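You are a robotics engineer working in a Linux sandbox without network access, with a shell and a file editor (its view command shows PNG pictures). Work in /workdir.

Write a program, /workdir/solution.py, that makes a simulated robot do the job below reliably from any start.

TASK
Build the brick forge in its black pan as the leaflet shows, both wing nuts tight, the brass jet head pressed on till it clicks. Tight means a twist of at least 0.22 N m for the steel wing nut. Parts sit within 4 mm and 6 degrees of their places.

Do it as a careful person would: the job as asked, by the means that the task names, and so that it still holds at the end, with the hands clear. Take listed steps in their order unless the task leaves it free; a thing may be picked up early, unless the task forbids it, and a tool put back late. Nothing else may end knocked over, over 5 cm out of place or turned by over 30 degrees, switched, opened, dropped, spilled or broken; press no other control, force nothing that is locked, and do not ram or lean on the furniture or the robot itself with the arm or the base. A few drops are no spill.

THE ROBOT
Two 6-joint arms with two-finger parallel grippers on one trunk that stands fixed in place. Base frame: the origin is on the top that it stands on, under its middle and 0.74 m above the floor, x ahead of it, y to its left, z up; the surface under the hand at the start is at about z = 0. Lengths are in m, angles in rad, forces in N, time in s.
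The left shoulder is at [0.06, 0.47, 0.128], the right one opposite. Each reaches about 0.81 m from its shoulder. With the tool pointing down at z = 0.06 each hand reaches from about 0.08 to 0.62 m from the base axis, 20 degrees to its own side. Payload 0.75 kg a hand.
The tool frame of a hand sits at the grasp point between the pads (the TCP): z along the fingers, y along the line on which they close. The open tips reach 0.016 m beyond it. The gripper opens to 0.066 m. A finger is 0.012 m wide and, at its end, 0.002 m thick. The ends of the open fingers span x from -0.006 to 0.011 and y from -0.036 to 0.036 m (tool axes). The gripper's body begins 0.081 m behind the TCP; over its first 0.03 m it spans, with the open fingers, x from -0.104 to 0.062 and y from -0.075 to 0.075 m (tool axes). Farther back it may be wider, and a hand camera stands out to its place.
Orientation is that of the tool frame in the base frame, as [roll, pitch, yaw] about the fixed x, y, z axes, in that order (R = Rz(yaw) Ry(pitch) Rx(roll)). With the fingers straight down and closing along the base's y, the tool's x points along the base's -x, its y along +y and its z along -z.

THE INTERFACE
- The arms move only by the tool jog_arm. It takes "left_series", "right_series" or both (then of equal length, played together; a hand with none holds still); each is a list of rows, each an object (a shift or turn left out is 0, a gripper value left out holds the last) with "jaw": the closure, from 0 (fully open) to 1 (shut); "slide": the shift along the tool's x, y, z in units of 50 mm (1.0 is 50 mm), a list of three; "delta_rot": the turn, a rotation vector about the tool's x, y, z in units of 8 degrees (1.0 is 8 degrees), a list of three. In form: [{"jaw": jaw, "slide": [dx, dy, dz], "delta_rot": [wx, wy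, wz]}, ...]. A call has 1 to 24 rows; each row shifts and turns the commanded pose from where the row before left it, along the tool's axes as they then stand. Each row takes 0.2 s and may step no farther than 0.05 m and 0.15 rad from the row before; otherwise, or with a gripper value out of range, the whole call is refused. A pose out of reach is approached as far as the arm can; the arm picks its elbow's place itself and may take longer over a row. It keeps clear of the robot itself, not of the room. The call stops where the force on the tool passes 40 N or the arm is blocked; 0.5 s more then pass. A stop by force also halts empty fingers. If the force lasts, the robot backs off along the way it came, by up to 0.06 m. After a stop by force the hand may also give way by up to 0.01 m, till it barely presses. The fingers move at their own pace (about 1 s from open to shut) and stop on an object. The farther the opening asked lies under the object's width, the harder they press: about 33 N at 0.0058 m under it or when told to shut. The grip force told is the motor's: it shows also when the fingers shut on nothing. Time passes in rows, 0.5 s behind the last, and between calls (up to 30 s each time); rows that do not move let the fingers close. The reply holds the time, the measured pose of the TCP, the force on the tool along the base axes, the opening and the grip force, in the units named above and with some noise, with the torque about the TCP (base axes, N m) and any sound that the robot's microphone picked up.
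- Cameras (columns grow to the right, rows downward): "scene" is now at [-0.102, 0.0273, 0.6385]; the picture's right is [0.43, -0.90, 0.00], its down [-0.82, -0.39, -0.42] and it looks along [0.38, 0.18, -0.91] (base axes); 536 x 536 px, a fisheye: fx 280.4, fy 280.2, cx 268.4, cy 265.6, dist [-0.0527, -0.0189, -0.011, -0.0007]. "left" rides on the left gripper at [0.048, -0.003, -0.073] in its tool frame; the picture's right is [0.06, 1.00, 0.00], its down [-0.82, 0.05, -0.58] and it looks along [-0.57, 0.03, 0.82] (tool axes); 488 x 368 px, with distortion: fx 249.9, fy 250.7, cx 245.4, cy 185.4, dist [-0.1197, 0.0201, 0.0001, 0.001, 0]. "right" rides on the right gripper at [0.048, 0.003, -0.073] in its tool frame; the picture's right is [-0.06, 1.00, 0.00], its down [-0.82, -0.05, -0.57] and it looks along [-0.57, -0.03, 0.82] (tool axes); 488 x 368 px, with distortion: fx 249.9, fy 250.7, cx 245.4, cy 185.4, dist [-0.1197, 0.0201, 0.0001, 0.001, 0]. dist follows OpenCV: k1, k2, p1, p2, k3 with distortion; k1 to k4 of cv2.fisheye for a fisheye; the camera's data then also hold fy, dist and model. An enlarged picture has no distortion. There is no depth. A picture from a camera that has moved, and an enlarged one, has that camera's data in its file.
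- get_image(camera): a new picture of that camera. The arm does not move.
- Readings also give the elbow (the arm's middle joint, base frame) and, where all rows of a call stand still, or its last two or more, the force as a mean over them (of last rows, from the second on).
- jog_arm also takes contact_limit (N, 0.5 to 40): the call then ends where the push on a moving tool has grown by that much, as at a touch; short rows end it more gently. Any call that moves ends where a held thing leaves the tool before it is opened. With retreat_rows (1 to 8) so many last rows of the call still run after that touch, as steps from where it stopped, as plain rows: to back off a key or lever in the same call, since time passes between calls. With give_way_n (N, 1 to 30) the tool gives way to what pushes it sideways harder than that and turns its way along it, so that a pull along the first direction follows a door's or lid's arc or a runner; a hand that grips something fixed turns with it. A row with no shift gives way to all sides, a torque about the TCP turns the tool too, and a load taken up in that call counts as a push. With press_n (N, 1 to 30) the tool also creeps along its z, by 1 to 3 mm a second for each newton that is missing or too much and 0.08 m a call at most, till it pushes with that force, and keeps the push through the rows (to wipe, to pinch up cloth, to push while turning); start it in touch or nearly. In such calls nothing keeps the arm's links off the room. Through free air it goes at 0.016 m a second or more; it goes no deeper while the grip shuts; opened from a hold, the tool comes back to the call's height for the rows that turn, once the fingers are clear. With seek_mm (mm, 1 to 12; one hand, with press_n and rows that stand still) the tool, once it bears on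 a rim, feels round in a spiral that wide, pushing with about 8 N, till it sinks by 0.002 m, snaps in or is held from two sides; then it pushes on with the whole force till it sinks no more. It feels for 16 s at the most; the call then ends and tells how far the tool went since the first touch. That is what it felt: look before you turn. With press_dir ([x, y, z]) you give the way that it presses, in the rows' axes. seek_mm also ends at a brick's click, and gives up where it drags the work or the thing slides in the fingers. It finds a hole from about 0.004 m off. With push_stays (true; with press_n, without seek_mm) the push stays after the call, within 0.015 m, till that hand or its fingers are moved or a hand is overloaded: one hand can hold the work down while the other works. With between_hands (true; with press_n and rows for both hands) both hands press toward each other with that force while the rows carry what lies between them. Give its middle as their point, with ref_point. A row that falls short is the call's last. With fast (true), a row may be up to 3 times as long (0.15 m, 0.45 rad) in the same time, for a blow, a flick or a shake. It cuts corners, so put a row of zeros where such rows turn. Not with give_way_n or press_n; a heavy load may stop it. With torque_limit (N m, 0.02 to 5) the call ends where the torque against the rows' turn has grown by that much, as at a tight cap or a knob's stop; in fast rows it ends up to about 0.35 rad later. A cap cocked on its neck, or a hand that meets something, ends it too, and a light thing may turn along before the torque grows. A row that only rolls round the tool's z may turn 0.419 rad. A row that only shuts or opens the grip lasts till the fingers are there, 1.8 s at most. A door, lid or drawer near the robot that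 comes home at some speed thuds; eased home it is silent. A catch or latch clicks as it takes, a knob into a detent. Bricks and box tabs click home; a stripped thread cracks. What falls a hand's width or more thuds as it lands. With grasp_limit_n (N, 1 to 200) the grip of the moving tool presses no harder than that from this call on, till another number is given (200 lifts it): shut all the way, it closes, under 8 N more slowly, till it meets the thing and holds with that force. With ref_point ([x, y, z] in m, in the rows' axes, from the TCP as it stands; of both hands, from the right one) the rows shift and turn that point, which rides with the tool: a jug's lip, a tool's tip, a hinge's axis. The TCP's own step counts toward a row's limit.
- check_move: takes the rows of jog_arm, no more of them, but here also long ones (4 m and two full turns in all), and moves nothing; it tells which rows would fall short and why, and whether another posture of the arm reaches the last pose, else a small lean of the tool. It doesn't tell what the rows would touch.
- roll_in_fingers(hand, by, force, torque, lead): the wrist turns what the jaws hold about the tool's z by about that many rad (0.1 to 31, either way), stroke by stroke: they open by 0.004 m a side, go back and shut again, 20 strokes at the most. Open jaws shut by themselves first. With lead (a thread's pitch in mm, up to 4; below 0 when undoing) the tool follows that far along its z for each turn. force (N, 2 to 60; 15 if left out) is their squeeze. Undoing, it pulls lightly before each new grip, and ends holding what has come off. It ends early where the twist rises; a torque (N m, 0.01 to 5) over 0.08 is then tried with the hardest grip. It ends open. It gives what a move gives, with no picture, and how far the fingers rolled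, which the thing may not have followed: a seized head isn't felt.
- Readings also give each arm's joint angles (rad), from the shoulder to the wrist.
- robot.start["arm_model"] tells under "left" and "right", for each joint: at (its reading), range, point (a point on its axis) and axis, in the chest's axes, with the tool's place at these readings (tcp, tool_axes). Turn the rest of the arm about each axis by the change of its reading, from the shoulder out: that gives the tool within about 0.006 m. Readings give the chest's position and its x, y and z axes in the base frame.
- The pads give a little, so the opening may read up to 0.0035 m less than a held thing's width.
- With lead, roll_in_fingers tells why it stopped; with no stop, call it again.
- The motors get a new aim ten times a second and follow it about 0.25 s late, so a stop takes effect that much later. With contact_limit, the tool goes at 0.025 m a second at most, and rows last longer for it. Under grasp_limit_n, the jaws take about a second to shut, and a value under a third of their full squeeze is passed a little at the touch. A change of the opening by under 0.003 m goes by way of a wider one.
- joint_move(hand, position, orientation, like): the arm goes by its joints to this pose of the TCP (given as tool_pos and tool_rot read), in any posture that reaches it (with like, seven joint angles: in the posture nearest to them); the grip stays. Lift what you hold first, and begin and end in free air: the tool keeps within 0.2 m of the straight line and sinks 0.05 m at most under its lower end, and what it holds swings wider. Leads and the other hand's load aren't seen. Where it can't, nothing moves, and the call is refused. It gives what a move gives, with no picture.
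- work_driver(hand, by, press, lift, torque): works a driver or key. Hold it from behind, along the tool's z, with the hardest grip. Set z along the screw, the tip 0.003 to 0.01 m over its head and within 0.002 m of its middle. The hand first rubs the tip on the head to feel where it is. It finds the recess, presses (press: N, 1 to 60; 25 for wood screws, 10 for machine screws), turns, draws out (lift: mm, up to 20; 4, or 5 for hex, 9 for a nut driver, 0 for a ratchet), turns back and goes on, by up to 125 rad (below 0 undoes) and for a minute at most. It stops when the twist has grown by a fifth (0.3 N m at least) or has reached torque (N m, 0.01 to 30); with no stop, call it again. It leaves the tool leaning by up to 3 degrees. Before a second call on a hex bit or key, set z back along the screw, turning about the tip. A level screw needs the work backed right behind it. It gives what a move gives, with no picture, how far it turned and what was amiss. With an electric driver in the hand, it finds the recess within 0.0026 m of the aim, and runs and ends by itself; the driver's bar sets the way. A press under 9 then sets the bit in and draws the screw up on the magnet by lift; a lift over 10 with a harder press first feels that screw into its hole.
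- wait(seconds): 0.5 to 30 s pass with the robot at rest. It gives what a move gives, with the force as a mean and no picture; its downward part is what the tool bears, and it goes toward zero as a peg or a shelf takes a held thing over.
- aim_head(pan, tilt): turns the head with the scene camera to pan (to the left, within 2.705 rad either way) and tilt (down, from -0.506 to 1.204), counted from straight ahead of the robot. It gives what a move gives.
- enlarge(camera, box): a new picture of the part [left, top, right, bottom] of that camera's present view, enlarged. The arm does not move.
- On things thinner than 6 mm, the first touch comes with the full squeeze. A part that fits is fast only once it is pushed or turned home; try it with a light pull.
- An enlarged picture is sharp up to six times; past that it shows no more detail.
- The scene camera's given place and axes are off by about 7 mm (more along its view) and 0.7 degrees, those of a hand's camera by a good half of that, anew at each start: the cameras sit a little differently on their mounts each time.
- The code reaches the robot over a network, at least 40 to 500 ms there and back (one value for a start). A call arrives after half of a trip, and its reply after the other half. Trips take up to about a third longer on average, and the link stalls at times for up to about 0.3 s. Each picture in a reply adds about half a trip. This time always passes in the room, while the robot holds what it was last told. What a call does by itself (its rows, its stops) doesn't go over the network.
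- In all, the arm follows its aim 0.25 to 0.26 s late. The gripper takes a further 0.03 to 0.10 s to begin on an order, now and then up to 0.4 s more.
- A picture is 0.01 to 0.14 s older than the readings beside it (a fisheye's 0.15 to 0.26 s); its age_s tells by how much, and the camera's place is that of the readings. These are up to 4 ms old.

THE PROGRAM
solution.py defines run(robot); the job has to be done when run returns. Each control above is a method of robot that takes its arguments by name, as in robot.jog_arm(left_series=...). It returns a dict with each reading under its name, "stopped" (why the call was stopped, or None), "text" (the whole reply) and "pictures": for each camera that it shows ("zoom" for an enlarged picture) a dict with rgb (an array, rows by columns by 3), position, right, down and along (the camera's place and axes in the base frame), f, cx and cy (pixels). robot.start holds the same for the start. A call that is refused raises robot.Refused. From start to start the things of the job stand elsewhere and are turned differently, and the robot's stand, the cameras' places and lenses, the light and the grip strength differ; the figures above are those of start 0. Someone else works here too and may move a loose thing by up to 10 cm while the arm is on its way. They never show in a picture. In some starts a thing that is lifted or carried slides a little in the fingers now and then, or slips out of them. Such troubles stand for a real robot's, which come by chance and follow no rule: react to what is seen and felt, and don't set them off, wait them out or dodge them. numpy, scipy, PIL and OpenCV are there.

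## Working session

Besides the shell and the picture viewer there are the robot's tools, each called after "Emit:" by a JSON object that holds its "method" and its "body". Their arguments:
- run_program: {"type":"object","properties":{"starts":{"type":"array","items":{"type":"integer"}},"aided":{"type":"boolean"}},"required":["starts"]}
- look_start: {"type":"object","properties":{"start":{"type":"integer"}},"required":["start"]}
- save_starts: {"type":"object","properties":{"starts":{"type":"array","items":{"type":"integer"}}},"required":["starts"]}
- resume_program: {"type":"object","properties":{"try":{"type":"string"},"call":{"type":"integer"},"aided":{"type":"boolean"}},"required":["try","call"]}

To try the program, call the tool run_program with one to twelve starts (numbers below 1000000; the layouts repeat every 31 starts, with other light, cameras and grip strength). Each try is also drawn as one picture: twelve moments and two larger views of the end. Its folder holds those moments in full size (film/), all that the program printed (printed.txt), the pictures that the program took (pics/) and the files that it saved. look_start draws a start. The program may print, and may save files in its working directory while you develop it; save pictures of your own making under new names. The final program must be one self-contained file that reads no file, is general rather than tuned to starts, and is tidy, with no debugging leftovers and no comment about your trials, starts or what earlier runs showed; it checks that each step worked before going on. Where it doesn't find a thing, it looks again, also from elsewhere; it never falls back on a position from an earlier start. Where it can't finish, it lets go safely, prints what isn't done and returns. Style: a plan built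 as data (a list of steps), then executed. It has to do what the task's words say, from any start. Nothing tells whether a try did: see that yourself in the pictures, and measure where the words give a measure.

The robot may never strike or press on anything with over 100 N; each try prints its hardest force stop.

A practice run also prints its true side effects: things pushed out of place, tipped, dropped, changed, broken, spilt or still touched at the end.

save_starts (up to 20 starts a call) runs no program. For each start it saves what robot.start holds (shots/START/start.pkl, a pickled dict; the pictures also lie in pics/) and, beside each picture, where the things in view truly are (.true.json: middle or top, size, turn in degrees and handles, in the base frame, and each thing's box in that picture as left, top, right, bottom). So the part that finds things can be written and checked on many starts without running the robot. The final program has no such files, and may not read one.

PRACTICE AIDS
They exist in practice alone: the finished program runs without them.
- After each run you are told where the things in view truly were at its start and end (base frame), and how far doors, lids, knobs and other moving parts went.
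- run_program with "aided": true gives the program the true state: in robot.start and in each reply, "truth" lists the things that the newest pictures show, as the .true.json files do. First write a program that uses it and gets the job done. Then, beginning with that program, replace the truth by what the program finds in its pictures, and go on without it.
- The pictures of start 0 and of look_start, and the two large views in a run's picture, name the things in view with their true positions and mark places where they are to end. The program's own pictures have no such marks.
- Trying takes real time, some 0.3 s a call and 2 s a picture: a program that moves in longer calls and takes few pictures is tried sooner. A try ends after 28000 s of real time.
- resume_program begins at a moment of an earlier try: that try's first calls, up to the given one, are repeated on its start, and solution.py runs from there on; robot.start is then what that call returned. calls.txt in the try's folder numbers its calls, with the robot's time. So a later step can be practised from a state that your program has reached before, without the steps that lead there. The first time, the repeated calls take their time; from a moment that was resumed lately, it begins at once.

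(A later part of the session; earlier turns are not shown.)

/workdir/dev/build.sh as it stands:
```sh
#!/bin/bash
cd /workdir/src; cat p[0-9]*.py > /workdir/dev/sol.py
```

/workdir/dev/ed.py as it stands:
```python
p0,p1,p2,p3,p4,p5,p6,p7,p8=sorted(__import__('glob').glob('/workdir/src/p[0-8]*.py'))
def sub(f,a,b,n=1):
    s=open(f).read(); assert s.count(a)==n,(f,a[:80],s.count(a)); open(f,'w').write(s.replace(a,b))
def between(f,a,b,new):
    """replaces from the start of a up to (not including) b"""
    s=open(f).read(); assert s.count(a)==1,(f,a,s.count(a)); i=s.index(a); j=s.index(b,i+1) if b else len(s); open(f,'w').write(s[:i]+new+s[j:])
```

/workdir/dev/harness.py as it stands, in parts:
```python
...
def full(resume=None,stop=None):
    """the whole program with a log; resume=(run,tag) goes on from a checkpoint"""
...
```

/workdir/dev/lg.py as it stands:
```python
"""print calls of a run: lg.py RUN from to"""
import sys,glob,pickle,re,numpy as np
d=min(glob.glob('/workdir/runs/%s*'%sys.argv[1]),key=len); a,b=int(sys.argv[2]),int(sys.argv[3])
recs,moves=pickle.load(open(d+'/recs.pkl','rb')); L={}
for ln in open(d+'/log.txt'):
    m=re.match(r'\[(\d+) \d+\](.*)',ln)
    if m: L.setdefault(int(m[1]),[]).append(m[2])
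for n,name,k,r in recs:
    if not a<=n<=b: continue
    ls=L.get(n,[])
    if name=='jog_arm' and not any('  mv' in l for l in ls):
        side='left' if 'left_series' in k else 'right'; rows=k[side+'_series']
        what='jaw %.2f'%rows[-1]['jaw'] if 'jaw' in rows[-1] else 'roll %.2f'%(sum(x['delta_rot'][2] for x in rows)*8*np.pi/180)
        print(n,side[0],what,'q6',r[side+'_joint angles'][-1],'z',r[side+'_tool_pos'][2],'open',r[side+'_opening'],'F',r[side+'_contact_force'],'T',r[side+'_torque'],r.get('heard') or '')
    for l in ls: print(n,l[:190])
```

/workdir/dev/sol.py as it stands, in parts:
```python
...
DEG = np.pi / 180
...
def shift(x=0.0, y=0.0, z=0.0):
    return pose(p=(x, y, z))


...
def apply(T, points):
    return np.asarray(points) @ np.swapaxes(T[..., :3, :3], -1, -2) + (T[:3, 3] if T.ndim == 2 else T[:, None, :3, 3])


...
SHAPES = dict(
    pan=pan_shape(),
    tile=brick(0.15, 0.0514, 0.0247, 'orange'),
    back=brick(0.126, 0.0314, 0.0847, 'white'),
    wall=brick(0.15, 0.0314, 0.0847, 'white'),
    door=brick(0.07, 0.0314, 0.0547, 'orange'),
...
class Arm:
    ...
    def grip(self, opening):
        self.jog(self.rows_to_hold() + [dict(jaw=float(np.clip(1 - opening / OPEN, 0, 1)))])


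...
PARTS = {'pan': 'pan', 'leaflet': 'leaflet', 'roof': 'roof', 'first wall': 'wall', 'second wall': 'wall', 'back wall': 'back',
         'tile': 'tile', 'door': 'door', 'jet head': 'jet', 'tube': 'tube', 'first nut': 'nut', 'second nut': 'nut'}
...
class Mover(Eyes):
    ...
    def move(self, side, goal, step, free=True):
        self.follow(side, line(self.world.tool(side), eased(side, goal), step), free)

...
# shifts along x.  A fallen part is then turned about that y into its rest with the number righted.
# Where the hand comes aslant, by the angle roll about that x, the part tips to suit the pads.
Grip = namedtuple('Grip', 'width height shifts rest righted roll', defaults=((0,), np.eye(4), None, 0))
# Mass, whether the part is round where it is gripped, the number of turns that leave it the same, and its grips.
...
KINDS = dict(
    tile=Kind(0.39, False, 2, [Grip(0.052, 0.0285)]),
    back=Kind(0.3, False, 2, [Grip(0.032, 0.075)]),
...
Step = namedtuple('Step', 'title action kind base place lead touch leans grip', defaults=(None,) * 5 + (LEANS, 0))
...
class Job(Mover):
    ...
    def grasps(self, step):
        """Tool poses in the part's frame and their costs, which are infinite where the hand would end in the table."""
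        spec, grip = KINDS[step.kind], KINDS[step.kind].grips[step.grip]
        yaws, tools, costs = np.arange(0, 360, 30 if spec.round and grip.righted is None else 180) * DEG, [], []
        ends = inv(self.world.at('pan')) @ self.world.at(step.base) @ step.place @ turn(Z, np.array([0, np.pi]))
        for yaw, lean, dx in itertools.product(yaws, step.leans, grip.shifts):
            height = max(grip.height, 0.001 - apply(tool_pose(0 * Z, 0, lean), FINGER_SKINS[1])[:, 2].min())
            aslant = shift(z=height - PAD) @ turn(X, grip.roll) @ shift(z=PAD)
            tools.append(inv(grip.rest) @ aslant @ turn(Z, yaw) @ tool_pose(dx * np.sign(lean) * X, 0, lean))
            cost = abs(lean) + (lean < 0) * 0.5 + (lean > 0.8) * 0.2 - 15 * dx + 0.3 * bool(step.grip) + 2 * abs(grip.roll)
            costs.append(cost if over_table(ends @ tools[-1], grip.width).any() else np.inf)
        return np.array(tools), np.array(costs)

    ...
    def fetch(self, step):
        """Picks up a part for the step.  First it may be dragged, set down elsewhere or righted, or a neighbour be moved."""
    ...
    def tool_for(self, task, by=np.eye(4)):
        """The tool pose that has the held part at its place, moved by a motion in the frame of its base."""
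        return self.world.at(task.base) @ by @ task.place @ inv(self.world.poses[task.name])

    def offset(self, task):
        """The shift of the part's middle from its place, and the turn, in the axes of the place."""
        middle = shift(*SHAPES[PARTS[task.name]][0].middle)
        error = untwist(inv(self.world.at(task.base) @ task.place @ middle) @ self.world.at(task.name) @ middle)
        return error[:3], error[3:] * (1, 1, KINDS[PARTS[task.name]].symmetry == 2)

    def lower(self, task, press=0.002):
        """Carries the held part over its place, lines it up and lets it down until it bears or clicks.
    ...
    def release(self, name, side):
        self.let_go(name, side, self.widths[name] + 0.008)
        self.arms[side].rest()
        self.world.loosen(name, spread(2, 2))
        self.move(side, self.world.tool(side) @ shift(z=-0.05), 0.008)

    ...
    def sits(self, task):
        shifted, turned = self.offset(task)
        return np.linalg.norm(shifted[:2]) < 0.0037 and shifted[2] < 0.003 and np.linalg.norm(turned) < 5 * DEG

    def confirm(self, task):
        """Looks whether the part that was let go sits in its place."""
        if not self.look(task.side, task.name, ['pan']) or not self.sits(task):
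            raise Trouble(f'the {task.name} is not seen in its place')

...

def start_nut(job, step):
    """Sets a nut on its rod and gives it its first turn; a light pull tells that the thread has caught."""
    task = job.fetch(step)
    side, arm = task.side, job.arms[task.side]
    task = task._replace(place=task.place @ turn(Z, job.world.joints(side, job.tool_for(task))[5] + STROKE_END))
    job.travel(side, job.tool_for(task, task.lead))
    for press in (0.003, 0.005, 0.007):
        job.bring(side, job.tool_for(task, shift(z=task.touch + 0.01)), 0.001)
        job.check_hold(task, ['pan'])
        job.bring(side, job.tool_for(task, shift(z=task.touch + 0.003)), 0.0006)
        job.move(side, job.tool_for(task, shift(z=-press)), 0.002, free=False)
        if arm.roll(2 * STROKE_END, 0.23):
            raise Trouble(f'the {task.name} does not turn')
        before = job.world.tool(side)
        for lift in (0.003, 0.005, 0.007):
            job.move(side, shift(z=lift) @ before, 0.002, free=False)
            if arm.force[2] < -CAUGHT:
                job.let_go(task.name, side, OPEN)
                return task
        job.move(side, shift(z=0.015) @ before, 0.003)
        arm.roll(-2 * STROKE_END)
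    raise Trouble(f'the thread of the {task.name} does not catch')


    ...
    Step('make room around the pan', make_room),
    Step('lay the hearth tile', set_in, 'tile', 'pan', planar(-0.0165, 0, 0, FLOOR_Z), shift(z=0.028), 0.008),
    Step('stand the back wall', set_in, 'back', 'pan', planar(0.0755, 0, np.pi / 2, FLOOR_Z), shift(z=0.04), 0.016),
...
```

View /tmp/a.png

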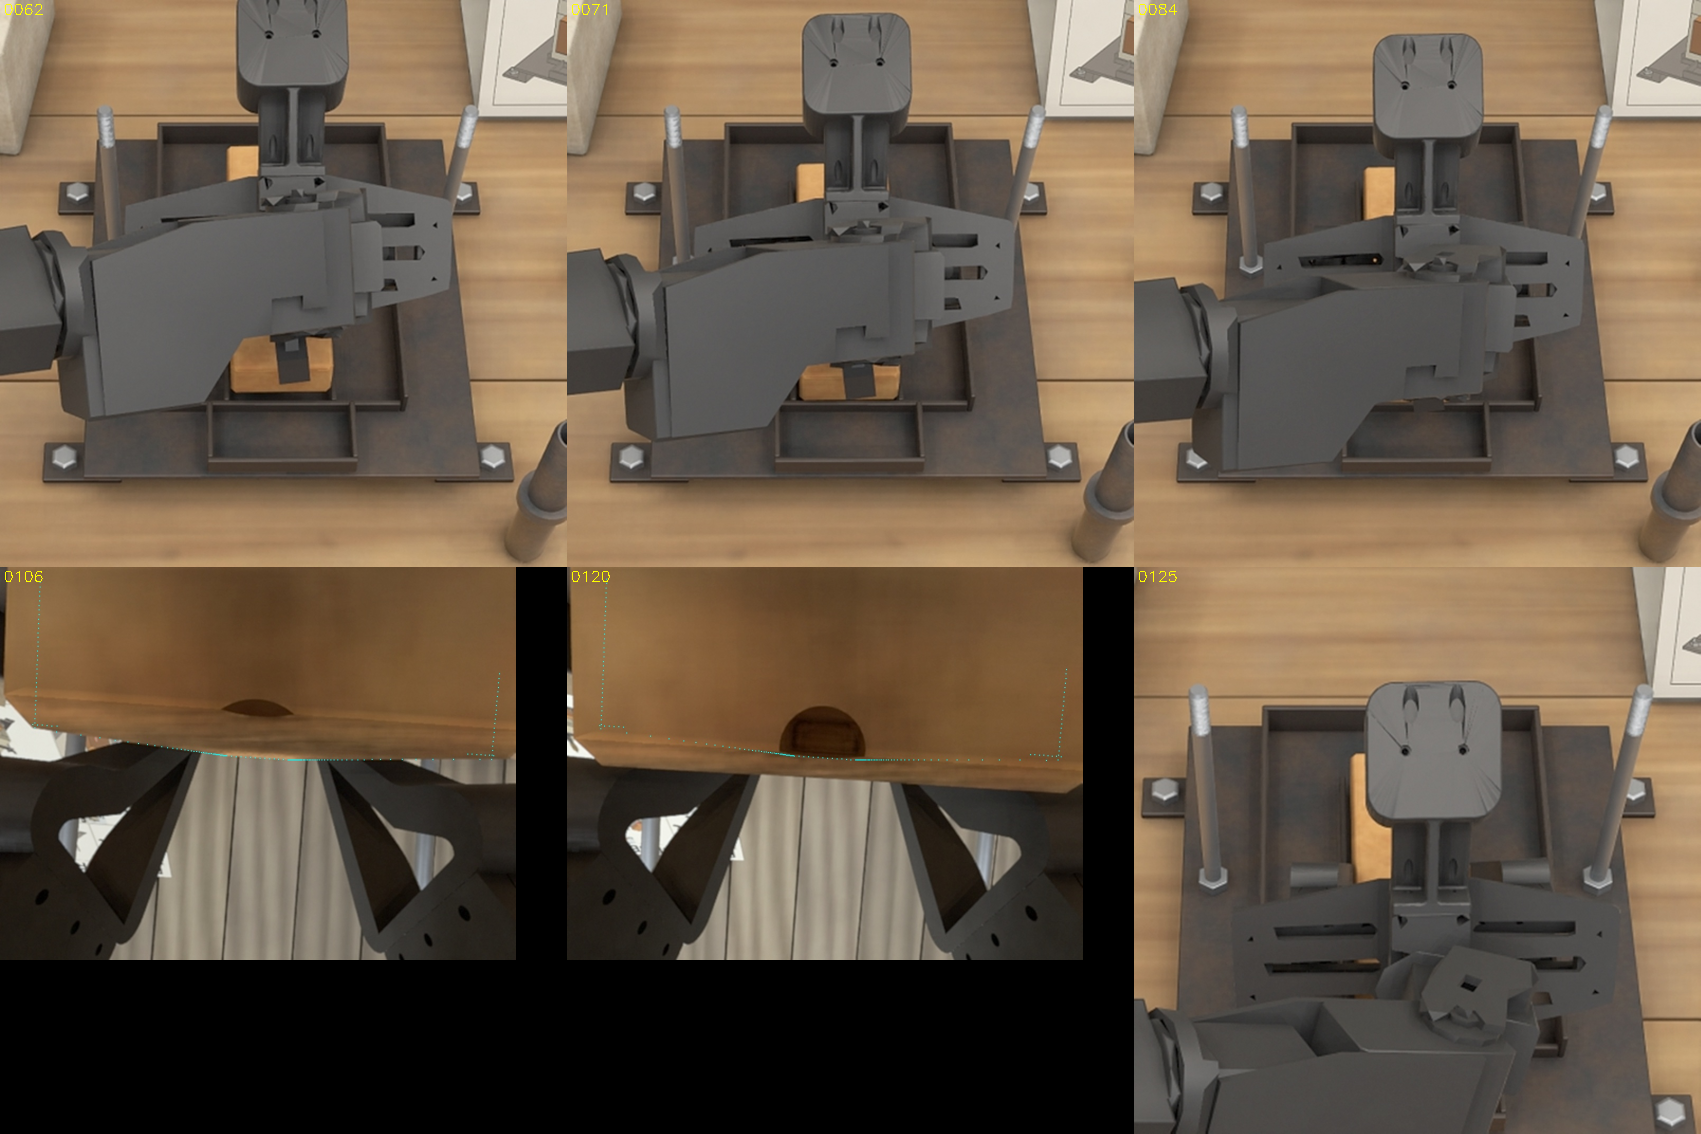

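```bash
cd /workdir; for r in 046_start220 044_start201; do a=$(grep "PICK roof" runs/$r/log.txt | tail -1 | sed -E 's/\[([0-9]+).*/\1/'); b=$(grep "OFFSET roof" runs/$r/log.txt | tail -1 | sed -E 's/\[([0-9]+).*/\1/'); echo $r $a $b; python dev/lg.py $r $a $b | grep -E "PICK|PRINT|roof [0-9]|contact|OFFSET" | sed -E 's/\| (tile|back wall|first wall|second wall) [0-9.\/]+ (\[[^]]*\])? ?//g' | cut -c1-150; done; sed -n 1,188p src/p4*.py
```

```text
046_start220 200 243
200  OFFSET second wall [-2.2, -0.8, -0.5] [0.6, 0.2, -0.0] {}
200  PICK roof right cost 0.9 lean -41 open 0.048 at [0.342, -0.13, 0.0] 98
208  look right | roof 0.89/134 [-0.0, -1.2, -0.0, -0.1, -0.2, -0.1]  TRUE d[1, 4, 0] tilt 0/0
208  look scene | roof 0.81/215 [-0.3, 1.2, -0.6, -0.2, -0.2, 0.1]  TRUE d[0, 4, -1] tilt 0/0
211  look right | roof 0.86/150   TRUE d[0, 4, -1] tilt 0/0
213  look right | roof 0.85/114   TRUE d[0, 3, -1] tilt 0/0
216    mv right 1 err [-0.9, -3.4, 0.0, -0.3, 0.3, 0.4] F [8.2, 8.5, -0.7] contact
217    mv right 1 err [-0.1, -4.3, 0.2, -0.3, 0.3, 0.3] F [9.5, 8.9, -0.4] contact
218    mv right 1 err [0.7, -3.6, -0.0, -0.3, 0.2, 0.2] F [8.1, 7.3, 0.2] contact
219    mv right 1 err [0.9, -2.2, -0.1, -0.3, 0.2, 0.0] F [6.5, 6.4, 0.3] contact
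220    mv right 1 err [0.5, -2.0, -0.2, -0.3, 0.2, 0.1] F [6.6, 5.4, -0.2] contact
222  look right | roof 0.72/117 [0.4, 5.5, -0.7, -0.7, -0.0, -2.7]  TRUE d[-5, 3, -1] tilt 0/1
222  look scene | roof 0.52/232   TRUE d[-5, 3, -1] tilt 0/1
222  look scene | roof 0.83/241 [0.2, 0.6, -0.1, 0.2, 0.1, -2.0]  TRUE d[0, 4, 0] tilt 0/0
222  look right | roof 0.70/112   TRUE d[0, 3, 0] tilt 0/1
225  look right | roof 0.75/123 [-0.4, 0.8, -0.6, -1.5, 1.1, -0.8]  TRUE d[-2, 4, 1] tilt 0/2
225  look scene | roof 0.80/278 [-0.3, -0.4, -0.6, 1.2, -0.9, 0.8]  TRUE d[-1, 3, 0] tilt 0/0
231  look right | roof 0.77/120 [-0.2, 0.7, -0.1, -1.2, 0.8, -0.9]  TRUE d[0, 6, 4] tilt 1/2
231  look scene | roof 0.65/163 [-1.3, -2.2, -1.3, 0.9, -1.0, 0.6]  TRUE d[-2, 4, 3] tilt 1/1
231  look scene | roof 0.73/161 [-0.7, -0.7, -4.0, 1.4, 0.7, -0.0]  TRUE d[-1, 3, 0] tilt 1/1
231  look right | roof 0.78/117 [1.3, -0.0, 3.7, -1.0, -1.0, 0.0]  TRUE d[-2, 3, 1] tilt 1/1
235  look right | roof 0.77/112   TRUE d[-2, 3, 1] tilt 1/0
235  look scene | roof 0.73/158   TRUE d[-2, 3, 1] tilt 1/0
237    mv right 8 err [-0.8, -0.9, -2.3, -0.1, 0.2, -0.1] F [-1.3, -2.5, 0.0] contact
243  look right | roof 0.91/150 [-0.1, 0.3, -2.6, 0.4, 0.7, -0.0]  TRUE d[-2, 4, -2] tilt 0/1
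243  look scene | roof 0.69/200 [-0.1, 0.4, 1.1, -0.1, -0.3, 0.0]  TRUE d[-2, 4, -1] tilt 0/0
243  look scene | roof 0.71/204   TRUE d[-3, 4, 0] tilt 0/0
243  look right | roof 0.91/152 [0.6, -0.3, -2.3, 0.5, 0.2, -0.1]  TRUE d[-2, 4, -1] tilt 0/0
243  OFFSET roof [1.0, 1.3, -0.5] [0.0, 0.2, 0.1] {}
044_start201 198 252
198  OFFSET first wall [1.6, 0.2, -0.1] [0.1, -0.5, 0.1] {}
198  PICK roof right cost 0.8 lean -41 open 0.048 at [0.385, -0.135, -0.0] 91
207  look right | roof 0.87/118   TRUE d[5, 2, -1] tilt 0/0
207  look scene | roof 0.83/183   TRUE d[4, 2, -1] tilt 0/0
210  look right | roof 0.91/125   TRUE d[4, 2, -1] tilt 0/0
212  look right | roof 0.85/116   TRUE d[4, 2, -1] tilt 0/0
215    mv right 1 err [-0.3, -6.5, 0.2, -0.3, 0.2, 0.8] F [11.0, 12.5, -2.4] contact
216    mv right 1 err [2.2, -8.2, 0.4, -0.2, 0.0, 0.8] F [9.4, 11.4, -3.8] contact
217    mv right 1 err [4.1, -8.8, 0.3, -0.1, 0.0, 0.3] F [9.3, 11.6, -2.2] contact
218    mv right 1 err [5.3, -10.2, 0.3, -0.2, 0.0, 0.1] F [6.4, 8.5, -1.9] contact
219    mv right 1 err [6.2, -10.1, 0.3, -0.1, -0.2, -0.2] F [8.0, 10.5, -3.5] contact
220    mv right 1 err [6.5, -10.1, 0.2, -0.1, -0.3, -0.5] F [5.5, 6.1, -1.5] contact
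221    mv right 1 err [6.3, -12.1, 0.2, -0.2, -0.2, -0.5] F [6.9, 10.9, -1.6] contact
222    mv right 1 err [6.1, -12.0, 0.1, -0.2, 0.0, -0.5] F [6.2, 8.6, -2.0] contact
223    mv right 1 err [2.3, -3.7, 0.0, -0.2, -0.2, 0.1] F [5.3, 4.7, -3.6] contact
225  look right | roof 0.81/135 [0.1, 1.0, -1.3, -1.8, 1.5, -5.7]  TRUE d[1, 2, -2] tilt 0/2
225  look scene | roof 0.81/198 [0.3, -1.9, 0.8, 1.4, -1.1, 0.6]  TRUE d[3, 2, -1] tilt 0/0
226    mv right 1 err [-1.0, -0.7, 0.1, 0.2, 0.2, 0.3] F [7.8, 4.4, -1.1] contact
227    mv right 1 err [-0.6, -1.2, 0.1, 0.3, 0.1, 0.3] F [7.5, 4.8, -1.0] contact
228    mv right 1 err [-0.7, -2.2, -0.1, 0.3, 0.3, 0.5] F [7.0, 5.2, 0.4] contact
230  look right | roof 0.82/138   TRUE d[3, 2, -1] tilt 0/2
230  look scene | roof 0.80/204 [0.2, -0.1, 0.2, 1.1, -0.9, 0.5]  TRUE d[4, 2, -1] tilt 0/0
233  look right | roof 0.82/137   TRUE d[5, 2, 0] tilt 0/1
233  look scene | roof 0.84/253 [0.0, 1.4, -0.7, 1.1, -0.6, 0.6]  TRUE d[4, 1, 0] tilt 0/0
239  look right | roof 0.83/113 [-0.5, -1.1, 0.3, -1.1, 0.8, -0.8]  TRUE d[2, 1, 2] tilt 1/2
239  look scene | roof 0.65/181 [-0.1, 1.4, -0.3, 1.0, -0.8, 0.7]  TRUE d[1, 2, 2] tilt 1/1
239  look scene | roof 0.66/177 [0.3, 0.8, -0.9, 1.2, -0.3, 0.0]  TRUE d[2, 1, 1] tilt 1/1
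239  look right | roof 0.82/109 [-0.0, -2.2, 1.5, -0.5, -0.4, 0.0]  TRUE d[2, 1, 1] tilt 1/1
243  look right | roof 0.83/114   TRUE d[2, 2, 2] tilt 1/0
243  look scene | roof 0.74/179   TRUE d[2, 1, 2] tilt 1/0
246    mv right 8 err [-0.4, -0.8, -2.8, -0.1, 0.6, -0.4] F [-1.6, -2.1, 0.9] contact
252  look right | roof 0.91/162 [-0.3, -0.5, -2.6, 0.3, 0.8, -0.6]  TRUE d[3, 2, -2] tilt 0/0
252  look scene | roof 0.70/215 [-0.4, 0.2, 1.2, -0.0, -0.0, 0.0]  TRUE d[3, 2, -1] tilt 0/0
252  look scene | roof 0.70/212 [-1.2, -0.3, -0.2, 0.5, 0.8, -0.6]  TRUE d[2, 2, 0] tilt 0/1
252  look right | roof 0.91/162 [0.9, -0.2, -2.4, -0.1, 0.0, 0.0]  TRUE d[3, 2, 0] tilt 0/0
252  OFFSET roof [0.5, 0.1, -0.2] [0.5, 0.1, -0.2] {}
# ---------------------------------------------------------------- what is believed about the world

PARTS = {'pan': 'pan', 'leaflet': 'leaflet', 'roof': 'roof', 'first wall': 'wall', 'second wall': 'wall', 'back wall': 'back',
         'tile': 'tile', 'door': 'door', 'jet head': 'jet', 'tube': 'tube', 'first nut': 'nut', 'second nut': 'nut'}
DRIFT = spread(1.0, 0.15)       # of a hand, beyond what its joint offsets and flex explain
FIT_FLOOR = spread(0.2, 0.12)   # error that all edges of one fit have in common
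TIP_FLOOR = spread(0.8, 0.8)


def view_pose(picture):
    return View(None, picture).told


class World:
    """Kalman filter with six numbers for each part, camera and kind of arm error."""

    def __init__(self, robot):
        self.robot = robot
        self.arms = {side: Arm(robot, side) for side in SHOULDERS}
        self.mounts = {side: inv(forward(side, arm.q)[-1]) @ view_pose(robot.start['pictures'][side])
                       for side, arm in self.arms.items()}
        priors = {'scene': spread(np.array([7, 7, 12]), 0.7), **{name: spread(1, 1) for name in PARTS}}
        for side in self.arms:
            priors.update({(side, 'offset'): np.eye(6) * (1.3 * DEG) ** 2, (side, 'flex'): np.eye(6) * (0.12 * DEG) ** 2,
                           (side, 'base'): spread(0.6, 0.01), (side, 'drift'): DRIFT, side: spread(3.5, 0.4)})
        self.slot = {key: slice(6 * i, 6 * i + 6) for i, key in enumerate(priors)}
        self.x, self.P = np.zeros(6 * len(priors)), np.zeros((6 * len(priors),) * 2)
        for key, prior in priors.items():
            self.P[self.slot[key], self.slot[key]] = prior
        self.poses, self.holder = {}, {}    # a held part's pose is kept in its tool's frame
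        self.settled = {side: forward(side, arm.q)[-1] for side, arm in self.arms.items()}
        self.head = None

    def value(self, *key):
        return self.x[self.slot[key if len(key) > 1 else key[0]]]

    def own(self, key, block):
        J = np.zeros((6, len(self.x)))
        J[:, self.slot[key]] = block
        return J

    def age(self, side):
        """Lets the hand's drift fade and its doubt grow with the way that the hand has gone."""
        now, k = forward(side, self.arms[side].q)[-1], self.slot[side, 'drift']
        step = untwist(inv(self.settled[side]) @ now)
        keep = np.exp(-np.linalg.norm(step[:3]) / 0.4 - np.linalg.norm(step[3:]) / 4)
        self.x[k] *= keep
        self.P[k] *= keep
        self.P[:, k] *= keep
        self.P[k, k] += (1 - keep ** 2) * DRIFT
        self.settled[side] = now

    def links(self, side):
        arm = self.arms[side]
        torque = gravity(side, arm.q, arm.load)
        return forward(side, arm.q + self.value(side, 'offset') + self.value(side, 'flex') * torque), torque

    def tool_frame(self, side):
        """The tool's true pose, and how the filter's numbers move it."""
        self.age(side)
        (*joints, T), torque = self.links(side)
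        drift = self.value(side, 'drift') + self.value(side, 'base')
        T = pose(rot(drift[3:]) @ T[:3, :3], T[:3, 3] + drift[:3])
        S = screws(joints, 0 * Z)
        return T, (self.own((side, 'offset'), S) + self.own((side, 'flex'), S * torque)
                   + sum(self.own((side, kind), adjoint(pose(p=T[:3, 3]))) for kind in ('drift', 'base')))

    def frame(self, key):
        """Pose and Jacobian of a part or a camera."""
        if key == 'scene':
            side, local = None, self.head @ twist(self.value(key))
        elif key in self.arms:
            side, local = key, self.mounts[key] @ twist(self.value(key))
        elif key in self.poses:
            side, local = self.holder.get(key), self.poses[key]
        else:
            raise Trouble(f'the {key} is not in sight')
        parent, J = self.tool_frame(side) if side else (np.eye(4), 0)
        return parent @ local, J + self.own(key, adjoint(parent @ local))

    def at(self, name):
        return self.frame(name)[0]

    def tool(self, side):
        return self.tool_frame(side)[0]

    def joints(self, side, T):
        """The joint readings at which the tool truly stands at T."""
        drift = self.value(side, 'drift') + self.value(side, 'base')
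        q = backward(side, pose(rot(-drift[3:]) @ T[..., :3, :3], T[..., :3, 3] - drift[:3]))
        return q - self.value(side, 'offset') - self.value(side, 'flex') * gravity(side, q, self.arms[side].load)

    def update(self, H, information, pull):
        PH = self.P @ H.T
        gain = PH @ np.linalg.inv(np.eye(len(H)) + information @ H @ PH)
        self.x += gain @ pull
        self.P -= gain @ information @ PH.T
        self.P = (self.P + self.P.T) / 2
        for name in self.poses:
            self.poses[name] = self.poses[name] @ twist(self.value(name))
            self.x[self.slot[name]] = 0

    def belief(self):
        return self.x.copy(), self.P.copy(), dict(self.poses)

    def believe(self, belief):
        self.x, self.P, self.poses = (field.copy() for field in belief)

    def loosen(self, key, covariance):
        self.P[self.slot[key], self.slot[key]] += covariance

    def put(self, name, T, covariance):
        """Starts afresh on where a part is."""
        k = self.slot[name]
        self.poses[name], self.P[k], self.P[:, k] = T, 0, 0
        self.holder.pop(name, None)
        self.loosen(name, covariance)

    def forget(self, name):
        self.poses.pop(name, None)
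        self.holder.pop(name, None)

    def hand_over(self, name, side):
        """The part rides with this hand from now on, or with none."""
        T = self.at(name)
        tool, J = self.tool_frame(side or self.holder.pop(name))
        F = np.eye(len(self.x))
        F[self.slot[name]] += (-1 if side else 1) * adjoint(inv(T)) @ J
        self.P = F @ self.P @ F.T
        self.poses[name] = inv(tool) @ T if side else T
        if side:
            self.holder[name] = side

    def seat(self, name, base, place, covariance):
        """Starts afresh on where a part is, from its place on the part base."""
        B, J = self.frame(base)
        F = np.eye(len(self.x))
        F[self.slot[name]] = adjoint(inv(B @ place)) @ J
        self.put(name, B @ place, covariance)
        self.P = F @ self.P @ F.T
        self.loosen(name, covariance)

    def hand_solids(self, side, camera=None):
        T, half = self.tool(side), self.arms[side].opening / 2
        return [(T @ shift(y=s * half), FINGERS[s]) for s in FINGERS] + [(T, PALM + (LENS if camera != side else []))]

    def arm_solids(self, side, camera=None):
        links = self.links(side)[0]
        return self.hand_solids(side, camera) + [(links[1] @ turn(Y, 0.2), LINK), (links[2], LINK)]

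    def part_solids(self, but=()):
        """All that stands on the table, but for the parts named."""
        fixtures = [(np.eye(4), TRUNK)] + ([(self.at('pan'), HOLDER)] if 'pan' in self.poses else [])
        return fixtures + [(self.at(name), SHAPES[PARTS[name]]) for name in self.poses if name not in but]

    def scene(self, camera, but=()):
        return ([(self.poses.get('pan', shift(x=0.38)), TABLE)] + self.part_solids(but)
                + [group for side in self.arms for group in self.arm_solids(side, camera)])

    def picture(self, camera, frame):
        view = View(camera, self.robot.enlarge(camera=camera, box=[int(round(v)) for v in frame])['pictures']['zoom'])
        if camera == 'scene':
            self.head = view.told
        view.T = self.at(camera)
        return view

    def measure(self, view, name, need=0.5):
        """Fits a part in a view and learns from it.  Returns the Fit, or None where the part is hidden."""
        (view.T, JC), (T, J) = self.frame(view.camera), self.frame(name)
        H = adjoint(inv(T)) @ (J - JC)
        fit = view.fit(T, SHAPES[PARTS[name]], self.scene(view.camera, [name]), H @ self.P @ H.T + FIT_FLOOR)
        if fit and fit.share >= need:
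            self.learn(H, fit)
        return fit

    def measure_mount(self, view):
        """Learns how a hand's camera sits on its mount from where the open fingers show in its view."""
        (view.T, JC), (T, J) = self.frame(view.camera), self.tool_frame(view.camera)
        H = adjoint(inv(T)) @ (J - JC)
        fit = view.fit(T, TIPS, [], H @ self.P @ H.T + TIP_FLOOR)
        if fit and fit.share > 0.55:
            self.learn(H, fit, TIP_FLOOR)

    def learn(self, H, fit, floor=FIT_FLOOR):
        damping = np.linalg.inv(np.eye(6) + fit.information @ floor)
        self.update(H, damping @ fit.information, damping @ fit.pull)
```

```bash
cd /workdir/dev; cp -r ../src src_046; python - <<'E'
from ed import *
sub(p7,"""# Where the hand comes aslant, by the angle roll about that x, the part tips to suit the pads.
Grip = namedtuple('Grip', 'width height shifts rest righted roll', defaults=((0,), np.eye(4), None, 0))""",
"""# Where the hand comes aslant, by the angle roll about that x, the part tips to suit the pads.  The fingertips stay over floor.
Grip = namedtuple('Grip', 'width height shifts rest righted roll floor', defaults=((0,), np.eye(4), None, 0, 0.001))""")
sub(p7,"[Grip(0.052, 0.0285)]","[Grip(0.052, 0.0255, floor=0.0095)]")
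sub(p7,"max(grip.height, 0.001 - apply(","max(grip.height, grip.floor - apply(")
sub(p7,"""        shifted, turned = self.offset(task)
        return np.linalg.norm(shifted[:2]) < 0.0037 and shifted[2] < 0.003 and np.linalg.norm(turned) < 5 * DEG
""","""        shifted, turned = self.offset(task)
        high_end = shifted[2] + abs(turned[1]) * SHAPES[PARTS[task.name]][0].half[0]
        return np.linalg.norm(shifted[:2]) < 0.0037 and shifted[2] < 0.003 and high_end < 0.004 and np.linalg.norm(turned) < 5 * DEG
""")
sub(p8,"""def start_nut(job, step):""",'''def slide_in(job, step):
    """Lets a part down well behind the pan's front rim and slides it up to that."""
    task = job.fetch(step)
    job.lower(task._replace(place=shift(0.003) @ task.place))
    job.move(task.side, job.tool_for(task, shift(-0.002)), 0.001, free=False)
    job.release(task.name, task.side)
    job.confirm(task)
    return task


def start_nut(job, step):''')
sub(p8,"Step('lay the hearth tile', set_in,","Step('lay the hearth tile', slide_in,")
E
cd ..; bash dev/build.sh; cat dev/run_full.py; cat solution.py; grep -n "def full" -A40 dev/harness.py | head -90
```

```text
import sys; sys.path.insert(0,'/workdir/dev')
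from harness import *
run=full()
import sys; sys.path.insert(0,'/workdir/dev')
from harness import *
run=full()
69:def full(resume=None,stop=None):
70-    """the whole program with a log; resume=(run,tag) goes on from a checkpoint"""
71-    patch(); carry=sol.carry_out
72-    def carry2(job,step):
73-        if stop is not None and len(job.done)>=stop: raise SystemError('stop')
74-        log('STEP',step.title)
75-        try: carry(job,step)
76-        except Trouble as e:
77-            if 'tighten' not in step.title: raise
78-            sol.print('FAILED',e); job.done.append(None); job.recover()
79-        checkpoint(job,len(job.done))
80-        t=job.done[-1]
81-        if t: o=job.offset(t); log('OFFSET',t.name,(o[0]*1e3).round(1).tolist(),(o[1]/DEG).round(1).tolist(),job.turned)
82-    sol.carry_out=carry2
83-    pick=Job.pick
84-    def pick2(s,t):
85-        log('PICK',t.name,t.side,'cost %.1f lean %.0f open %.3f'%(t.cost,np.arcsin(t.tool[2,0])/DEG,t.opening),'at',s.world.at(t.name)[:3,3].round(3).tolist(),'%.0f'%(heading(s.world.at(t.name))/DEG)); return pick(s,t)
86-    Job.pick=pick2
87-    drag=Job.drag
88-    def drag2(s,t):
89-        log('PICK DRAG',t.name,t.side,'cost %.1f'%t.cost,'at',s.world.at(t.name)[:3,3].round(3).tolist()); return drag(s,t)
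90-    Job.drag=drag2
91-    def pr(*a): log('PRINT',*a); builtins.print('[%d]'%Log.n,*a)
92-    sol.print=pr
93-    def go(robot):
94-        if not resume: return sol.run(robot)
95-        job=restore(min(glob.glob('/workdir/runs/%s*'%resume[0]),key=len)+'/state_%s.pkl'%resume[1],robot)
96-        for a in job.arms.values(): a.read(robot.start)
97-        job.frames={s:(0,0,488,368) for s in job.arms}
98-        for step in sol.PLAN[len(job.done):]: sol.carry_out(job,step)
99-        for side in job.arms: job.park(side)
100-    return guarded(go)
101-def vs_truth(job,name):
102-    tr=getattr(job.robot,'truth',None)
103-    c=[t for t in tr or [] if t['name'] in KIND and KIND[t['name']][0]==PARTS[name]]
104-    if not c or name not in job.world.poses: return ''
105-    pts=apply(job.world.at(name),np.vstack([s.edges[0] for s in SHAPES[PARTS[name]]])); loc=np.vstack([s.edges[0] for s in SHAPES[PARTS[name]]])
106-    mid=apply(job.world.at(name),(loc.max(0)+loc.min(0))/2); t=min(c,key=lambda t:np.linalg.norm(mid-t['centre']))
107-    return ' TRUE d%s tilt %s/%.0f'%(((mid-t['centre'])*1e3).round().astype(int).tolist(),t['tilt'],tilt(job.world.at(name))/DEG)
108-_recs={}
109-def rundir(run): return min(glob.glob('/workdir/runs/%s*'%run),key=len)
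```

```bash
cd /workdir; cat > solution.py <<'E'
import sys; sys.path.insert(0,'/workdir/dev')
from harness import *
run=full(stop=3)
E
```

```text
(no output)
```

Emit:
{"method": "run_program", "body": {"starts": [222,214,212,215,218,205], "aided": true}}

```text
start 222: the program ran to its end; ended at 191 s after 122 calls; force stops 0; side effects: none; picture: runs/047_start222/film.png
truly, at the start (base frame, m): orange hearth tile middle [0.166, 0.28, 0.013], turned -34.0 degrees; back wall brick middle [0.559, 0.112, 0.043], turned 172.0 degrees; long wall brick middle [0.357, 0.244, 0.043], turned -94.0 degrees; long wall brick middle [0.311, 0.406, 0.043], turned -176.0 degrees; orange door brick middle [0.146, 0.13, 0.028], turned -135.0 degrees; forge roof middle [0.385, -0.334, 0.031], turned -95.0 degrees; burner tube middle [0.225, -0.179, 0.058], turned -57.0 degrees; steel wing nut middle [0.104, -0.01, 0.013], turned 47.0 degrees; steel wing nut middle [0.183, -0.064, 0.013], turned -104.0 degrees; brass jet head middle [0.139, -0.174, 0.027], turned 43.0 degrees
truly, at the end (base frame, m): orange hearth tile middle [0.369, -0.049, 0.041], turned 90.0 degrees; back wall brick middle [0.461, -0.049, 0.071], turned 90.0 degrees; long wall brick middle [0.357, 0.244, 0.043], turned -94.0 degrees; long wall brick middle [0.311, 0.406, 0.043], turned -176.0 degrees; orange door brick middle [0.146, 0.13, 0.028], turned -135.0 degrees; forge roof middle [0.385, -0.334, 0.031], turned -95.0 degrees; burner tube middle [0.225, -0.179, 0.058], turned -57.0 degrees; steel wing nut middle [0.104, -0.01, 0.013], turned 47.0 degrees; steel wing nut middle [0.183, -0.064, 0.013], turned -104.0 degrees; brass jet head middle [0.139, -0.174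, 0.027], turned 43.0 degrees; leaflet middle [0.62, -0.392, 0.133], turned -90.0 degrees
cpu 28 sim 190 calls 122 wall 14:28:18-14:32:30

start 214: the program ran to its end; ended at 246 s after 125 calls; force stops 0; side effects: none; picture: runs/047_start214/film.png
truly, at the start (base frame, m): orange hearth tile middle [0.339, 0.208, 0.013], turned 44.0 degrees; back wall brick middle [0.621, 0.142, 0.043], turned -152.0 degrees; long wall brick middle [0.356, 0.32, 0.043], turned -93.0 degrees; long wall brick middle [0.175, 0.373, 0.043], turned -76.0 degrees; orange door brick middle [0.143, 0.004, 0.028], turned -158.0 degrees; forge roof middle [0.336, -0.235, 0.031], turned 46.0 degrees; burner tube middle [0.129, -0.312, 0.058], turned -176.0 degrees; steel wing nut middle [0.509, 0.345, 0.013], turned -17.0 degrees; steel wing nut middle [0.177, 0.16, 0.013], turned -117.0 degrees; brass jet head middle [0.099, -0.328, 0.015], turned -3.0 degrees; leaflet middle [0.605, -0.232, 0.133], turned -88.0 degrees
truly, at the end (base frame, m): orange hearth tile middle [0.369, 0.001, 0.041], turned 90.0 degrees; back wall brick middle [0.461, 0.001, 0.071], turned 90.0 degrees; long wall brick middle [0.356, 0.32, 0.043], turned -93.0 degrees; long wall brick middle [0.175, 0.373, 0.043], turned -76.0 degrees; orange door brick middle [0.143, 0.004, 0.028], turned -158.0 degrees; forge roof middle [0.336, -0.235, 0.031], turned 46.0 degrees; burner tube middle [0.129, -0.312, 0.058], turned -176.0 degrees; steel wing nut middle [0.509, 0.345, 0.013], turned -17.0 degrees; steel wing nut middle [0.177, 0.16, 0.013], turned -117.0 degrees; brass jet head middle [0.099, -0.328, 0.015], turned -3.0 degrees; leaflet middle [0.605, -0.232, 0.133], turned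 -88.0 degrees
cpu 30 sim 244 calls 125 wall 14:28:05-14:33:17

start 212: the program ran to its end; ended at 280 s after 185 calls; force stops 0; side effects: none; picture: runs/047_start212/film.png
truly, at the start (base frame, m): orange hearth tile middle [0.155, 0.086, 0.013], turned -92.0 degrees; back wall brick middle [0.344, 0.167, 0.043], turned -74.0 degrees; long wall brick middle [0.436, 0.23, 0.043], turned 13.0 degrees; long wall brick middle [0.068, 0.253, 0.043], turned 8.0 degrees; orange door brick middle [0.3, -0.572, 0.028], turned 132.0 degrees; forge roof middle [0.389, -0.296, 0.031], turned -78.0 degrees; burner tube middle [0.201, -0.138, 0.058], turned 27.0 degrees; steel wing nut middle [0.503, 0.023, 0.013], turned 58.0 degrees; steel wing nut middle [0.248, 0.292, 0.013], turned 49.0 degrees; brass jet head middle [0.22, -0.423, 0.033], turned -87.0 degrees; leaflet middle [0.632, -0.356, 0.133], turned -90.0 degrees
truly, at the end (base frame, m): orange hearth tile middle [0.37, -0.049, 0.041], turned -90.0 degrees; back wall brick middle [0.462, -0.05, 0.071], turned -90.0 degrees; long wall brick middle [0.436, 0.23, 0.043], turned 13.0 degrees; long wall brick middle [0.068, 0.253, 0.043], turned 8.0 degrees; orange door brick middle [0.3, -0.572, 0.028], turned 132.0 degrees; forge roof middle [0.389, -0.296, 0.031], turned -78.0 degrees; burner tube middle [0.201, -0.138, 0.058], turned 27.0 degrees; steel wing nut middle [0.19, 0.182, 0.013], turned 45.0 degrees; steel wing nut middle [0.248, 0.292, 0.013], turned 49.0 degrees; brass jet head middle [0.22, -0.423, 0.033], turned -87.0 degrees; leaflet middle [0.632, -0.356, 0.133], turned -90.0 degrees
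cpu 38 sim 279 calls 185 wall 14:28:05-14:34:18

start 215: the program ran to its end; ended at 156 s after 110 calls; force stops 0; side effects: none; picture: runs/047_start215/film.png
truly, at the start (base frame, m): orange hearth tile middle [0.596, 0.339, 0.013], turned -122.0 degrees; back wall brick middle [0.461, 0.199, 0.043], turned 134.0 degrees; long wall brick middle [0.037, 0.267, 0.043], turned 57.0 degrees; long wall brick middle [0.246, 0.332, 0.043], turned -119.0 degrees; orange door brick middle [0.128, -0.019, 0.028], turned 32.0 degrees; forge roof middle [0.368, -0.317, 0.031], turned 93.0 degrees; burner tube middle [0.309, -0.175, 0.058], turned 95.0 degrees; steel wing nut middle [0.162, 0.087, 0.013], turned 135.0 degrees; steel wing nut middle [0.165, 0.156, 0.013], turned -134.0 degrees; brass jet head middle [0.217, -0.146, 0.027], turned -114.0 degrees; leaflet middle [0.603, -0.204, 0.133], turned -85.0 degrees
truly, at the end (base frame, m): orange hearth tile middle [0.369, 0.001, 0.041], turned -90.0 degrees; back wall brick middle [0.462, -0.001, 0.071], turned 90.0 degrees; long wall brick middle [0.037, 0.267, 0.043], turned 57.0 degrees; long wall brick middle [0.246, 0.332, 0.043], turned -119.0 degrees; orange door brick middle [0.128, -0.019, 0.028], turned 32.0 degrees; forge roof middle [0.368, -0.317, 0.031], turned 93.0 degrees; burner tube middle [0.309, -0.175, 0.058], turned 95.0 degrees; steel wing nut middle [0.162, 0.087, 0.013], turned 135.0 degrees; steel wing nut middle [0.165, 0.156, 0.013], turned -134.0 degrees; brass jet head middle [0.217, -0.146, 0.027], turned -114.0 degrees; leaflet middle [0.603, -0.204, 0.133], turned -85.0 degrees
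cpu 24 sim 155 calls 110 wall 14:28:04-14:31:40

start 218: the program ran to its end; ended at 233 s after 144 calls; force stops 0; side effects: none; picture: runs/047_start218/film.png
truly, at the start (base frame, m): orange hearth tile middle [0.228, 0.119, 0.013], turned -18.0 degrees; back wall brick middle [0.314, 0.414, 0.043], turned -2.0 degrees; long wall brick middle [0.352, 0.29, 0.043], turned -116.0 degrees; long wall brick middle [0.481, 0.213, 0.043], turned -9.0 degrees; orange door brick middle [0.222, -0.06, 0.028], turned 118.0 degrees; forge roof middle [0.358, -0.41, 0.031], turned 176.0 degrees; burner tube middle [0.399, -0.174, 0.058], turned -79.0 degrees; steel wing nut middle [0.144, -0.02, 0.013], turned 84.0 degrees; steel wing nut middle [0.23, 0.254, 0.013], turned -15.0 degrees; brass jet head middle [0.295, -0.236, 0.027], turned -169.0 degrees; leaflet middle [0.599, -0.248, 0.133], turned -95.0 degrees
truly, at the end (base frame, m): orange hearth tile middle [0.369, -0.05, 0.041], turned -90.0 degrees; back wall brick middle [0.462, -0.05, 0.071], turned -90.0 degrees; long wall brick middle [0.352, 0.29, 0.043], turned -116.0 degrees; long wall brick middle [0.481, 0.213, 0.043], turned -9.0 degrees; orange door brick middle [0.222, -0.06, 0.028], turned 118.0 degrees; forge roof middle [0.358, -0.41, 0.031], turned 176.0 degrees; burner tube middle [0.399, -0.174, 0.058], turned -79.0 degrees; steel wing nut middle [0.144, -0.02, 0.013], turned 84.0 degrees; steel wing nut middle [0.23, 0.254, 0.013], turned -15.0 degrees; brass jet head middle [0.295, -0.236, 0.027], turned -169.0 degrees; leaflet middle [0.599, -0.248, 0.133], turned -95.0 degrees
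cpu 38 sim 232 calls 144 wall 14:28:05-14:33:25

start 205: the program ran to its end; ended at 150 s after 106 calls; force stops 0; side effects: none; picture: runs/047_start205/film.png
truly, at the start (base frame, m): orange hearth tile middle [0.365, 0.152, 0.013], turned 79.0 degrees; back wall brick middle [0.32, 0.431, 0.043], turned -7.0 degrees; long wall brick middle [0.27, 0.303, 0.043], turned -102.0 degrees; long wall brick middle [0.527, 0.231, 0.043], turned 45.0 degrees; orange door brick middle [0.192, -0.064, 0.028], turned -145.0 degrees; forge roof middle [0.4, -0.285, 0.031], turned -90.0 degrees; burner tube middle [0.318, -0.43, 0.058], turned 178.0 degrees; steel wing nut middle [0.161, 0.084, 0.013], turned 112.0 degrees; steel wing nut middle [0.037, 0.186, 0.013], turned -135.0 degrees; brass jet head middle [0.202, -0.219, 0.027], turned 84.0 degrees; leaflet middle [0.619, -0.234, 0.133], turned -93.0 degrees
truly, at the end (base frame, m): orange hearth tile middle [0.369, 0.001, 0.041], turned 90.0 degrees; back wall brick middle [0.462, 0.001, 0.071], turned -90.0 degrees; long wall brick middle [0.27, 0.303, 0.043], turned -102.0 degrees; long wall brick middle [0.527, 0.231, 0.043], turned 45.0 degrees; orange door brick middle [0.192, -0.064, 0.028], turned -145.0 degrees; forge roof middle [0.4, -0.285, 0.031], turned -90.0 degrees; burner tube middle [0.318, -0.43, 0.058], turned 178.0 degrees; steel wing nut middle [0.161, 0.084, 0.013], turned 112.0 degrees; steel wing nut middle [0.037, 0.186, 0.013], turned -135.0 degrees; brass jet head middle [0.202, -0.219, 0.027], turned 84.0 degrees; leaflet middle [0.619, -0.234, 0.133], turned -93.0 degrees
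cpu 27 sim 150 calls 106 wall 14:28:17-14:31:56
```

```bash
cd /workdir; for d in runs/047*; do echo $d; grep -E "PICK|PRINT|OFFSET|contact" $d/log.txt | cut -c1-120 | grep -A8 "PICK tile" | grep -v back; done; cp dev/sol.py solution.py; python -m pyflakes solution.py; grep -nE "open\(|pickle|import " solution.py; awk 'length>140' solution.py | wc -l
```

```text
runs/047_start205
[33 72] PICK tile left cost 1.6 lean -20 open 0.066 at [0.358, 0.155, -0.0] 169
[65 105]   mv left 6 err [1.0, 0.4, -2.6, 0.2, 0.2, 0.2] F [0.1, -0.5, 1.7] contact
[66 107]   mv left 5 err [-0.8, -0.7, -1.5, 0.2, 0.1, 0.2] F [7.1, -12.8, -5.3] contact
[72 112] OFFSET tile [1.3, -0.6, -0.2] [0.1, 0.3, 0.1] {}
[100 145]   mv left 8 err [-1.0, -0.2, -2.0, 0.1, 0.3, -0.0] F [9.7, -9.7, -3.1] contact
runs/047_start212
[65 122] PICK tile right cost 1.4 lean -20 open 0.066 at [0.164, 0.084, -0.0] -2
[106 177]   mv right 5 err [-1.2, -0.9, -3.5, -0.1, 0.2, 0.1] F [-1.8, -1.2, 5.2] contact
[107 179]   mv right 7 err [-2.1, -0.6, -1.3, -0.2, 0.2, 0.1] F [4.7, 7.4, -5.8] contact
[113 185] OFFSET tile [-0.3, 0.2, -0.2] [-2.2, -0.2, -0.2] {}
[137 218]   mv left 4 err [-0.0, 0.7, -1.6, -0.0, -0.1, 0.2] F [0.5, -0.1, 8.2] contact
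[179 274]   mv right 8 err [-1.0, 0.6, -1.7, -0.2, 0.1, 0.2] F [1.3, 0.6, -0.4] contact
runs/047_start214
[32 82] PICK tile left cost 1.4 lean -10 open 0.066 at [0.341, 0.206, 0.0] 134
[60 132]   mv left 5 err [-0.2, 1.2, -1.8, -0.0, 0.1, -0.1] F [1.5, -1.2, 1.7] contact
[61 134]   mv left 6 err [-0.8, 0.1, -0.7, 0.1, 0.1, 0.1] F [6.8, -11.0, -4.7] contact
[67 141] OFFSET tile [1.0, -0.7, -1.1] [-0.1, 0.0, 0.0] {}
[86 183]   mv left 26 err [-1.2, 6.5, -4.5, 0.7, 0.8, 0.4] F [7.0, -6.2, 1.0] contact
[119 237]   mv left 8 err [0.1, -0.3, -1.6, -0.1, 0.1, 0.1] F [1.2, 0.0, 0.5] contact
runs/047_start215
[33 68] PICK tile left cost 1.0 lean -20 open 0.066 at [0.605, 0.347, -0.0] 148
[63 108]   mv left 5 err [0.3, 0.1, -2.2, 0.3, 0.0, -0.0] F [-0.4, -0.3, 1.7] contact
[64 109]   mv left 5 err [-0.8, -0.6, -0.8, 0.2, 0.3, 0.2] F [3.8, -6.1, -8.5] contact
[70 114] OFFSET tile [0.7, -0.7, -0.4] [0.4, 0.2, 0.1] {}
[104 150]   mv left 9 err [-0.5, 0.3, -1.4, 0.4, 0.2, -0.1] F [-5.6, 5.3, 1.8] contact
runs/047_start218
[33 82] PICK tile right cost 1.3 lean -27 open 0.066 at [0.224, 0.12, -0.0] 72
[67 130]   mv right 5 err [-0.1, -0.6, -2.1, 0.0, 0.0, -0.2] F [-1.3, -1.4, 3.0] contact
[68 132]   mv right 6 err [-0.5, 0.1, -0.6, -0.2, 0.1, -0.0] F [3.6, 5.3, -6.2] contact
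[74 137] OFFSET tile [-1.0, -0.4, -0.2] [0.7, -0.3, 0.0] {}
[100 177]   mv left 5 err [0.1, -0.5, -2.5, 0.4, 0.1, -0.1] F [-0.1, 0.5, 9.3] contact
[138 227]   mv right 8 err [-0.5, 0.3, -1.6, -0.3, -0.0, 0.0] F [1.9, 1.7, 6.5] contact
runs/047_start222
[40 75] PICK tile left cost 1.8 lean -41 open 0.066 at [0.16, 0.285, -0.0] 56
[76 136]   mv left 5 err [-0.3, 0.2, -2.3, -0.2, -0.0, -0.1] F [-0.3, -1.7, 1.0] contact
[77 138]   mv left 6 err [-5.1, -0.1, -0.8, -0.3, -0.0, -0.1] F [5.1, -9.6, -7.1] contact
[83 144] OFFSET tile [-1.4, -0.6, 0.4] [1.7, 0.0, 0.1] {}
[113 182]   mv left 7 err [-0.9, -0.8, -4.0, -0.2, 0.1, 0.2] F [8.1, -8.1, -2.6] contact
[114 183]   mv left 3 err [-0.2, -0.8, -4.5, 0.3, 0.6, 0.3] F [9.9, -7.7, -1.2] contact
8:import itertools
9:from collections import namedtuple
11:import cv2
12:import numpy as np
13:from scipy.spatial import ConvexHull
14:from scipy.spatial.transform import Rotation
0
python3.13: No module named pyflakes
```

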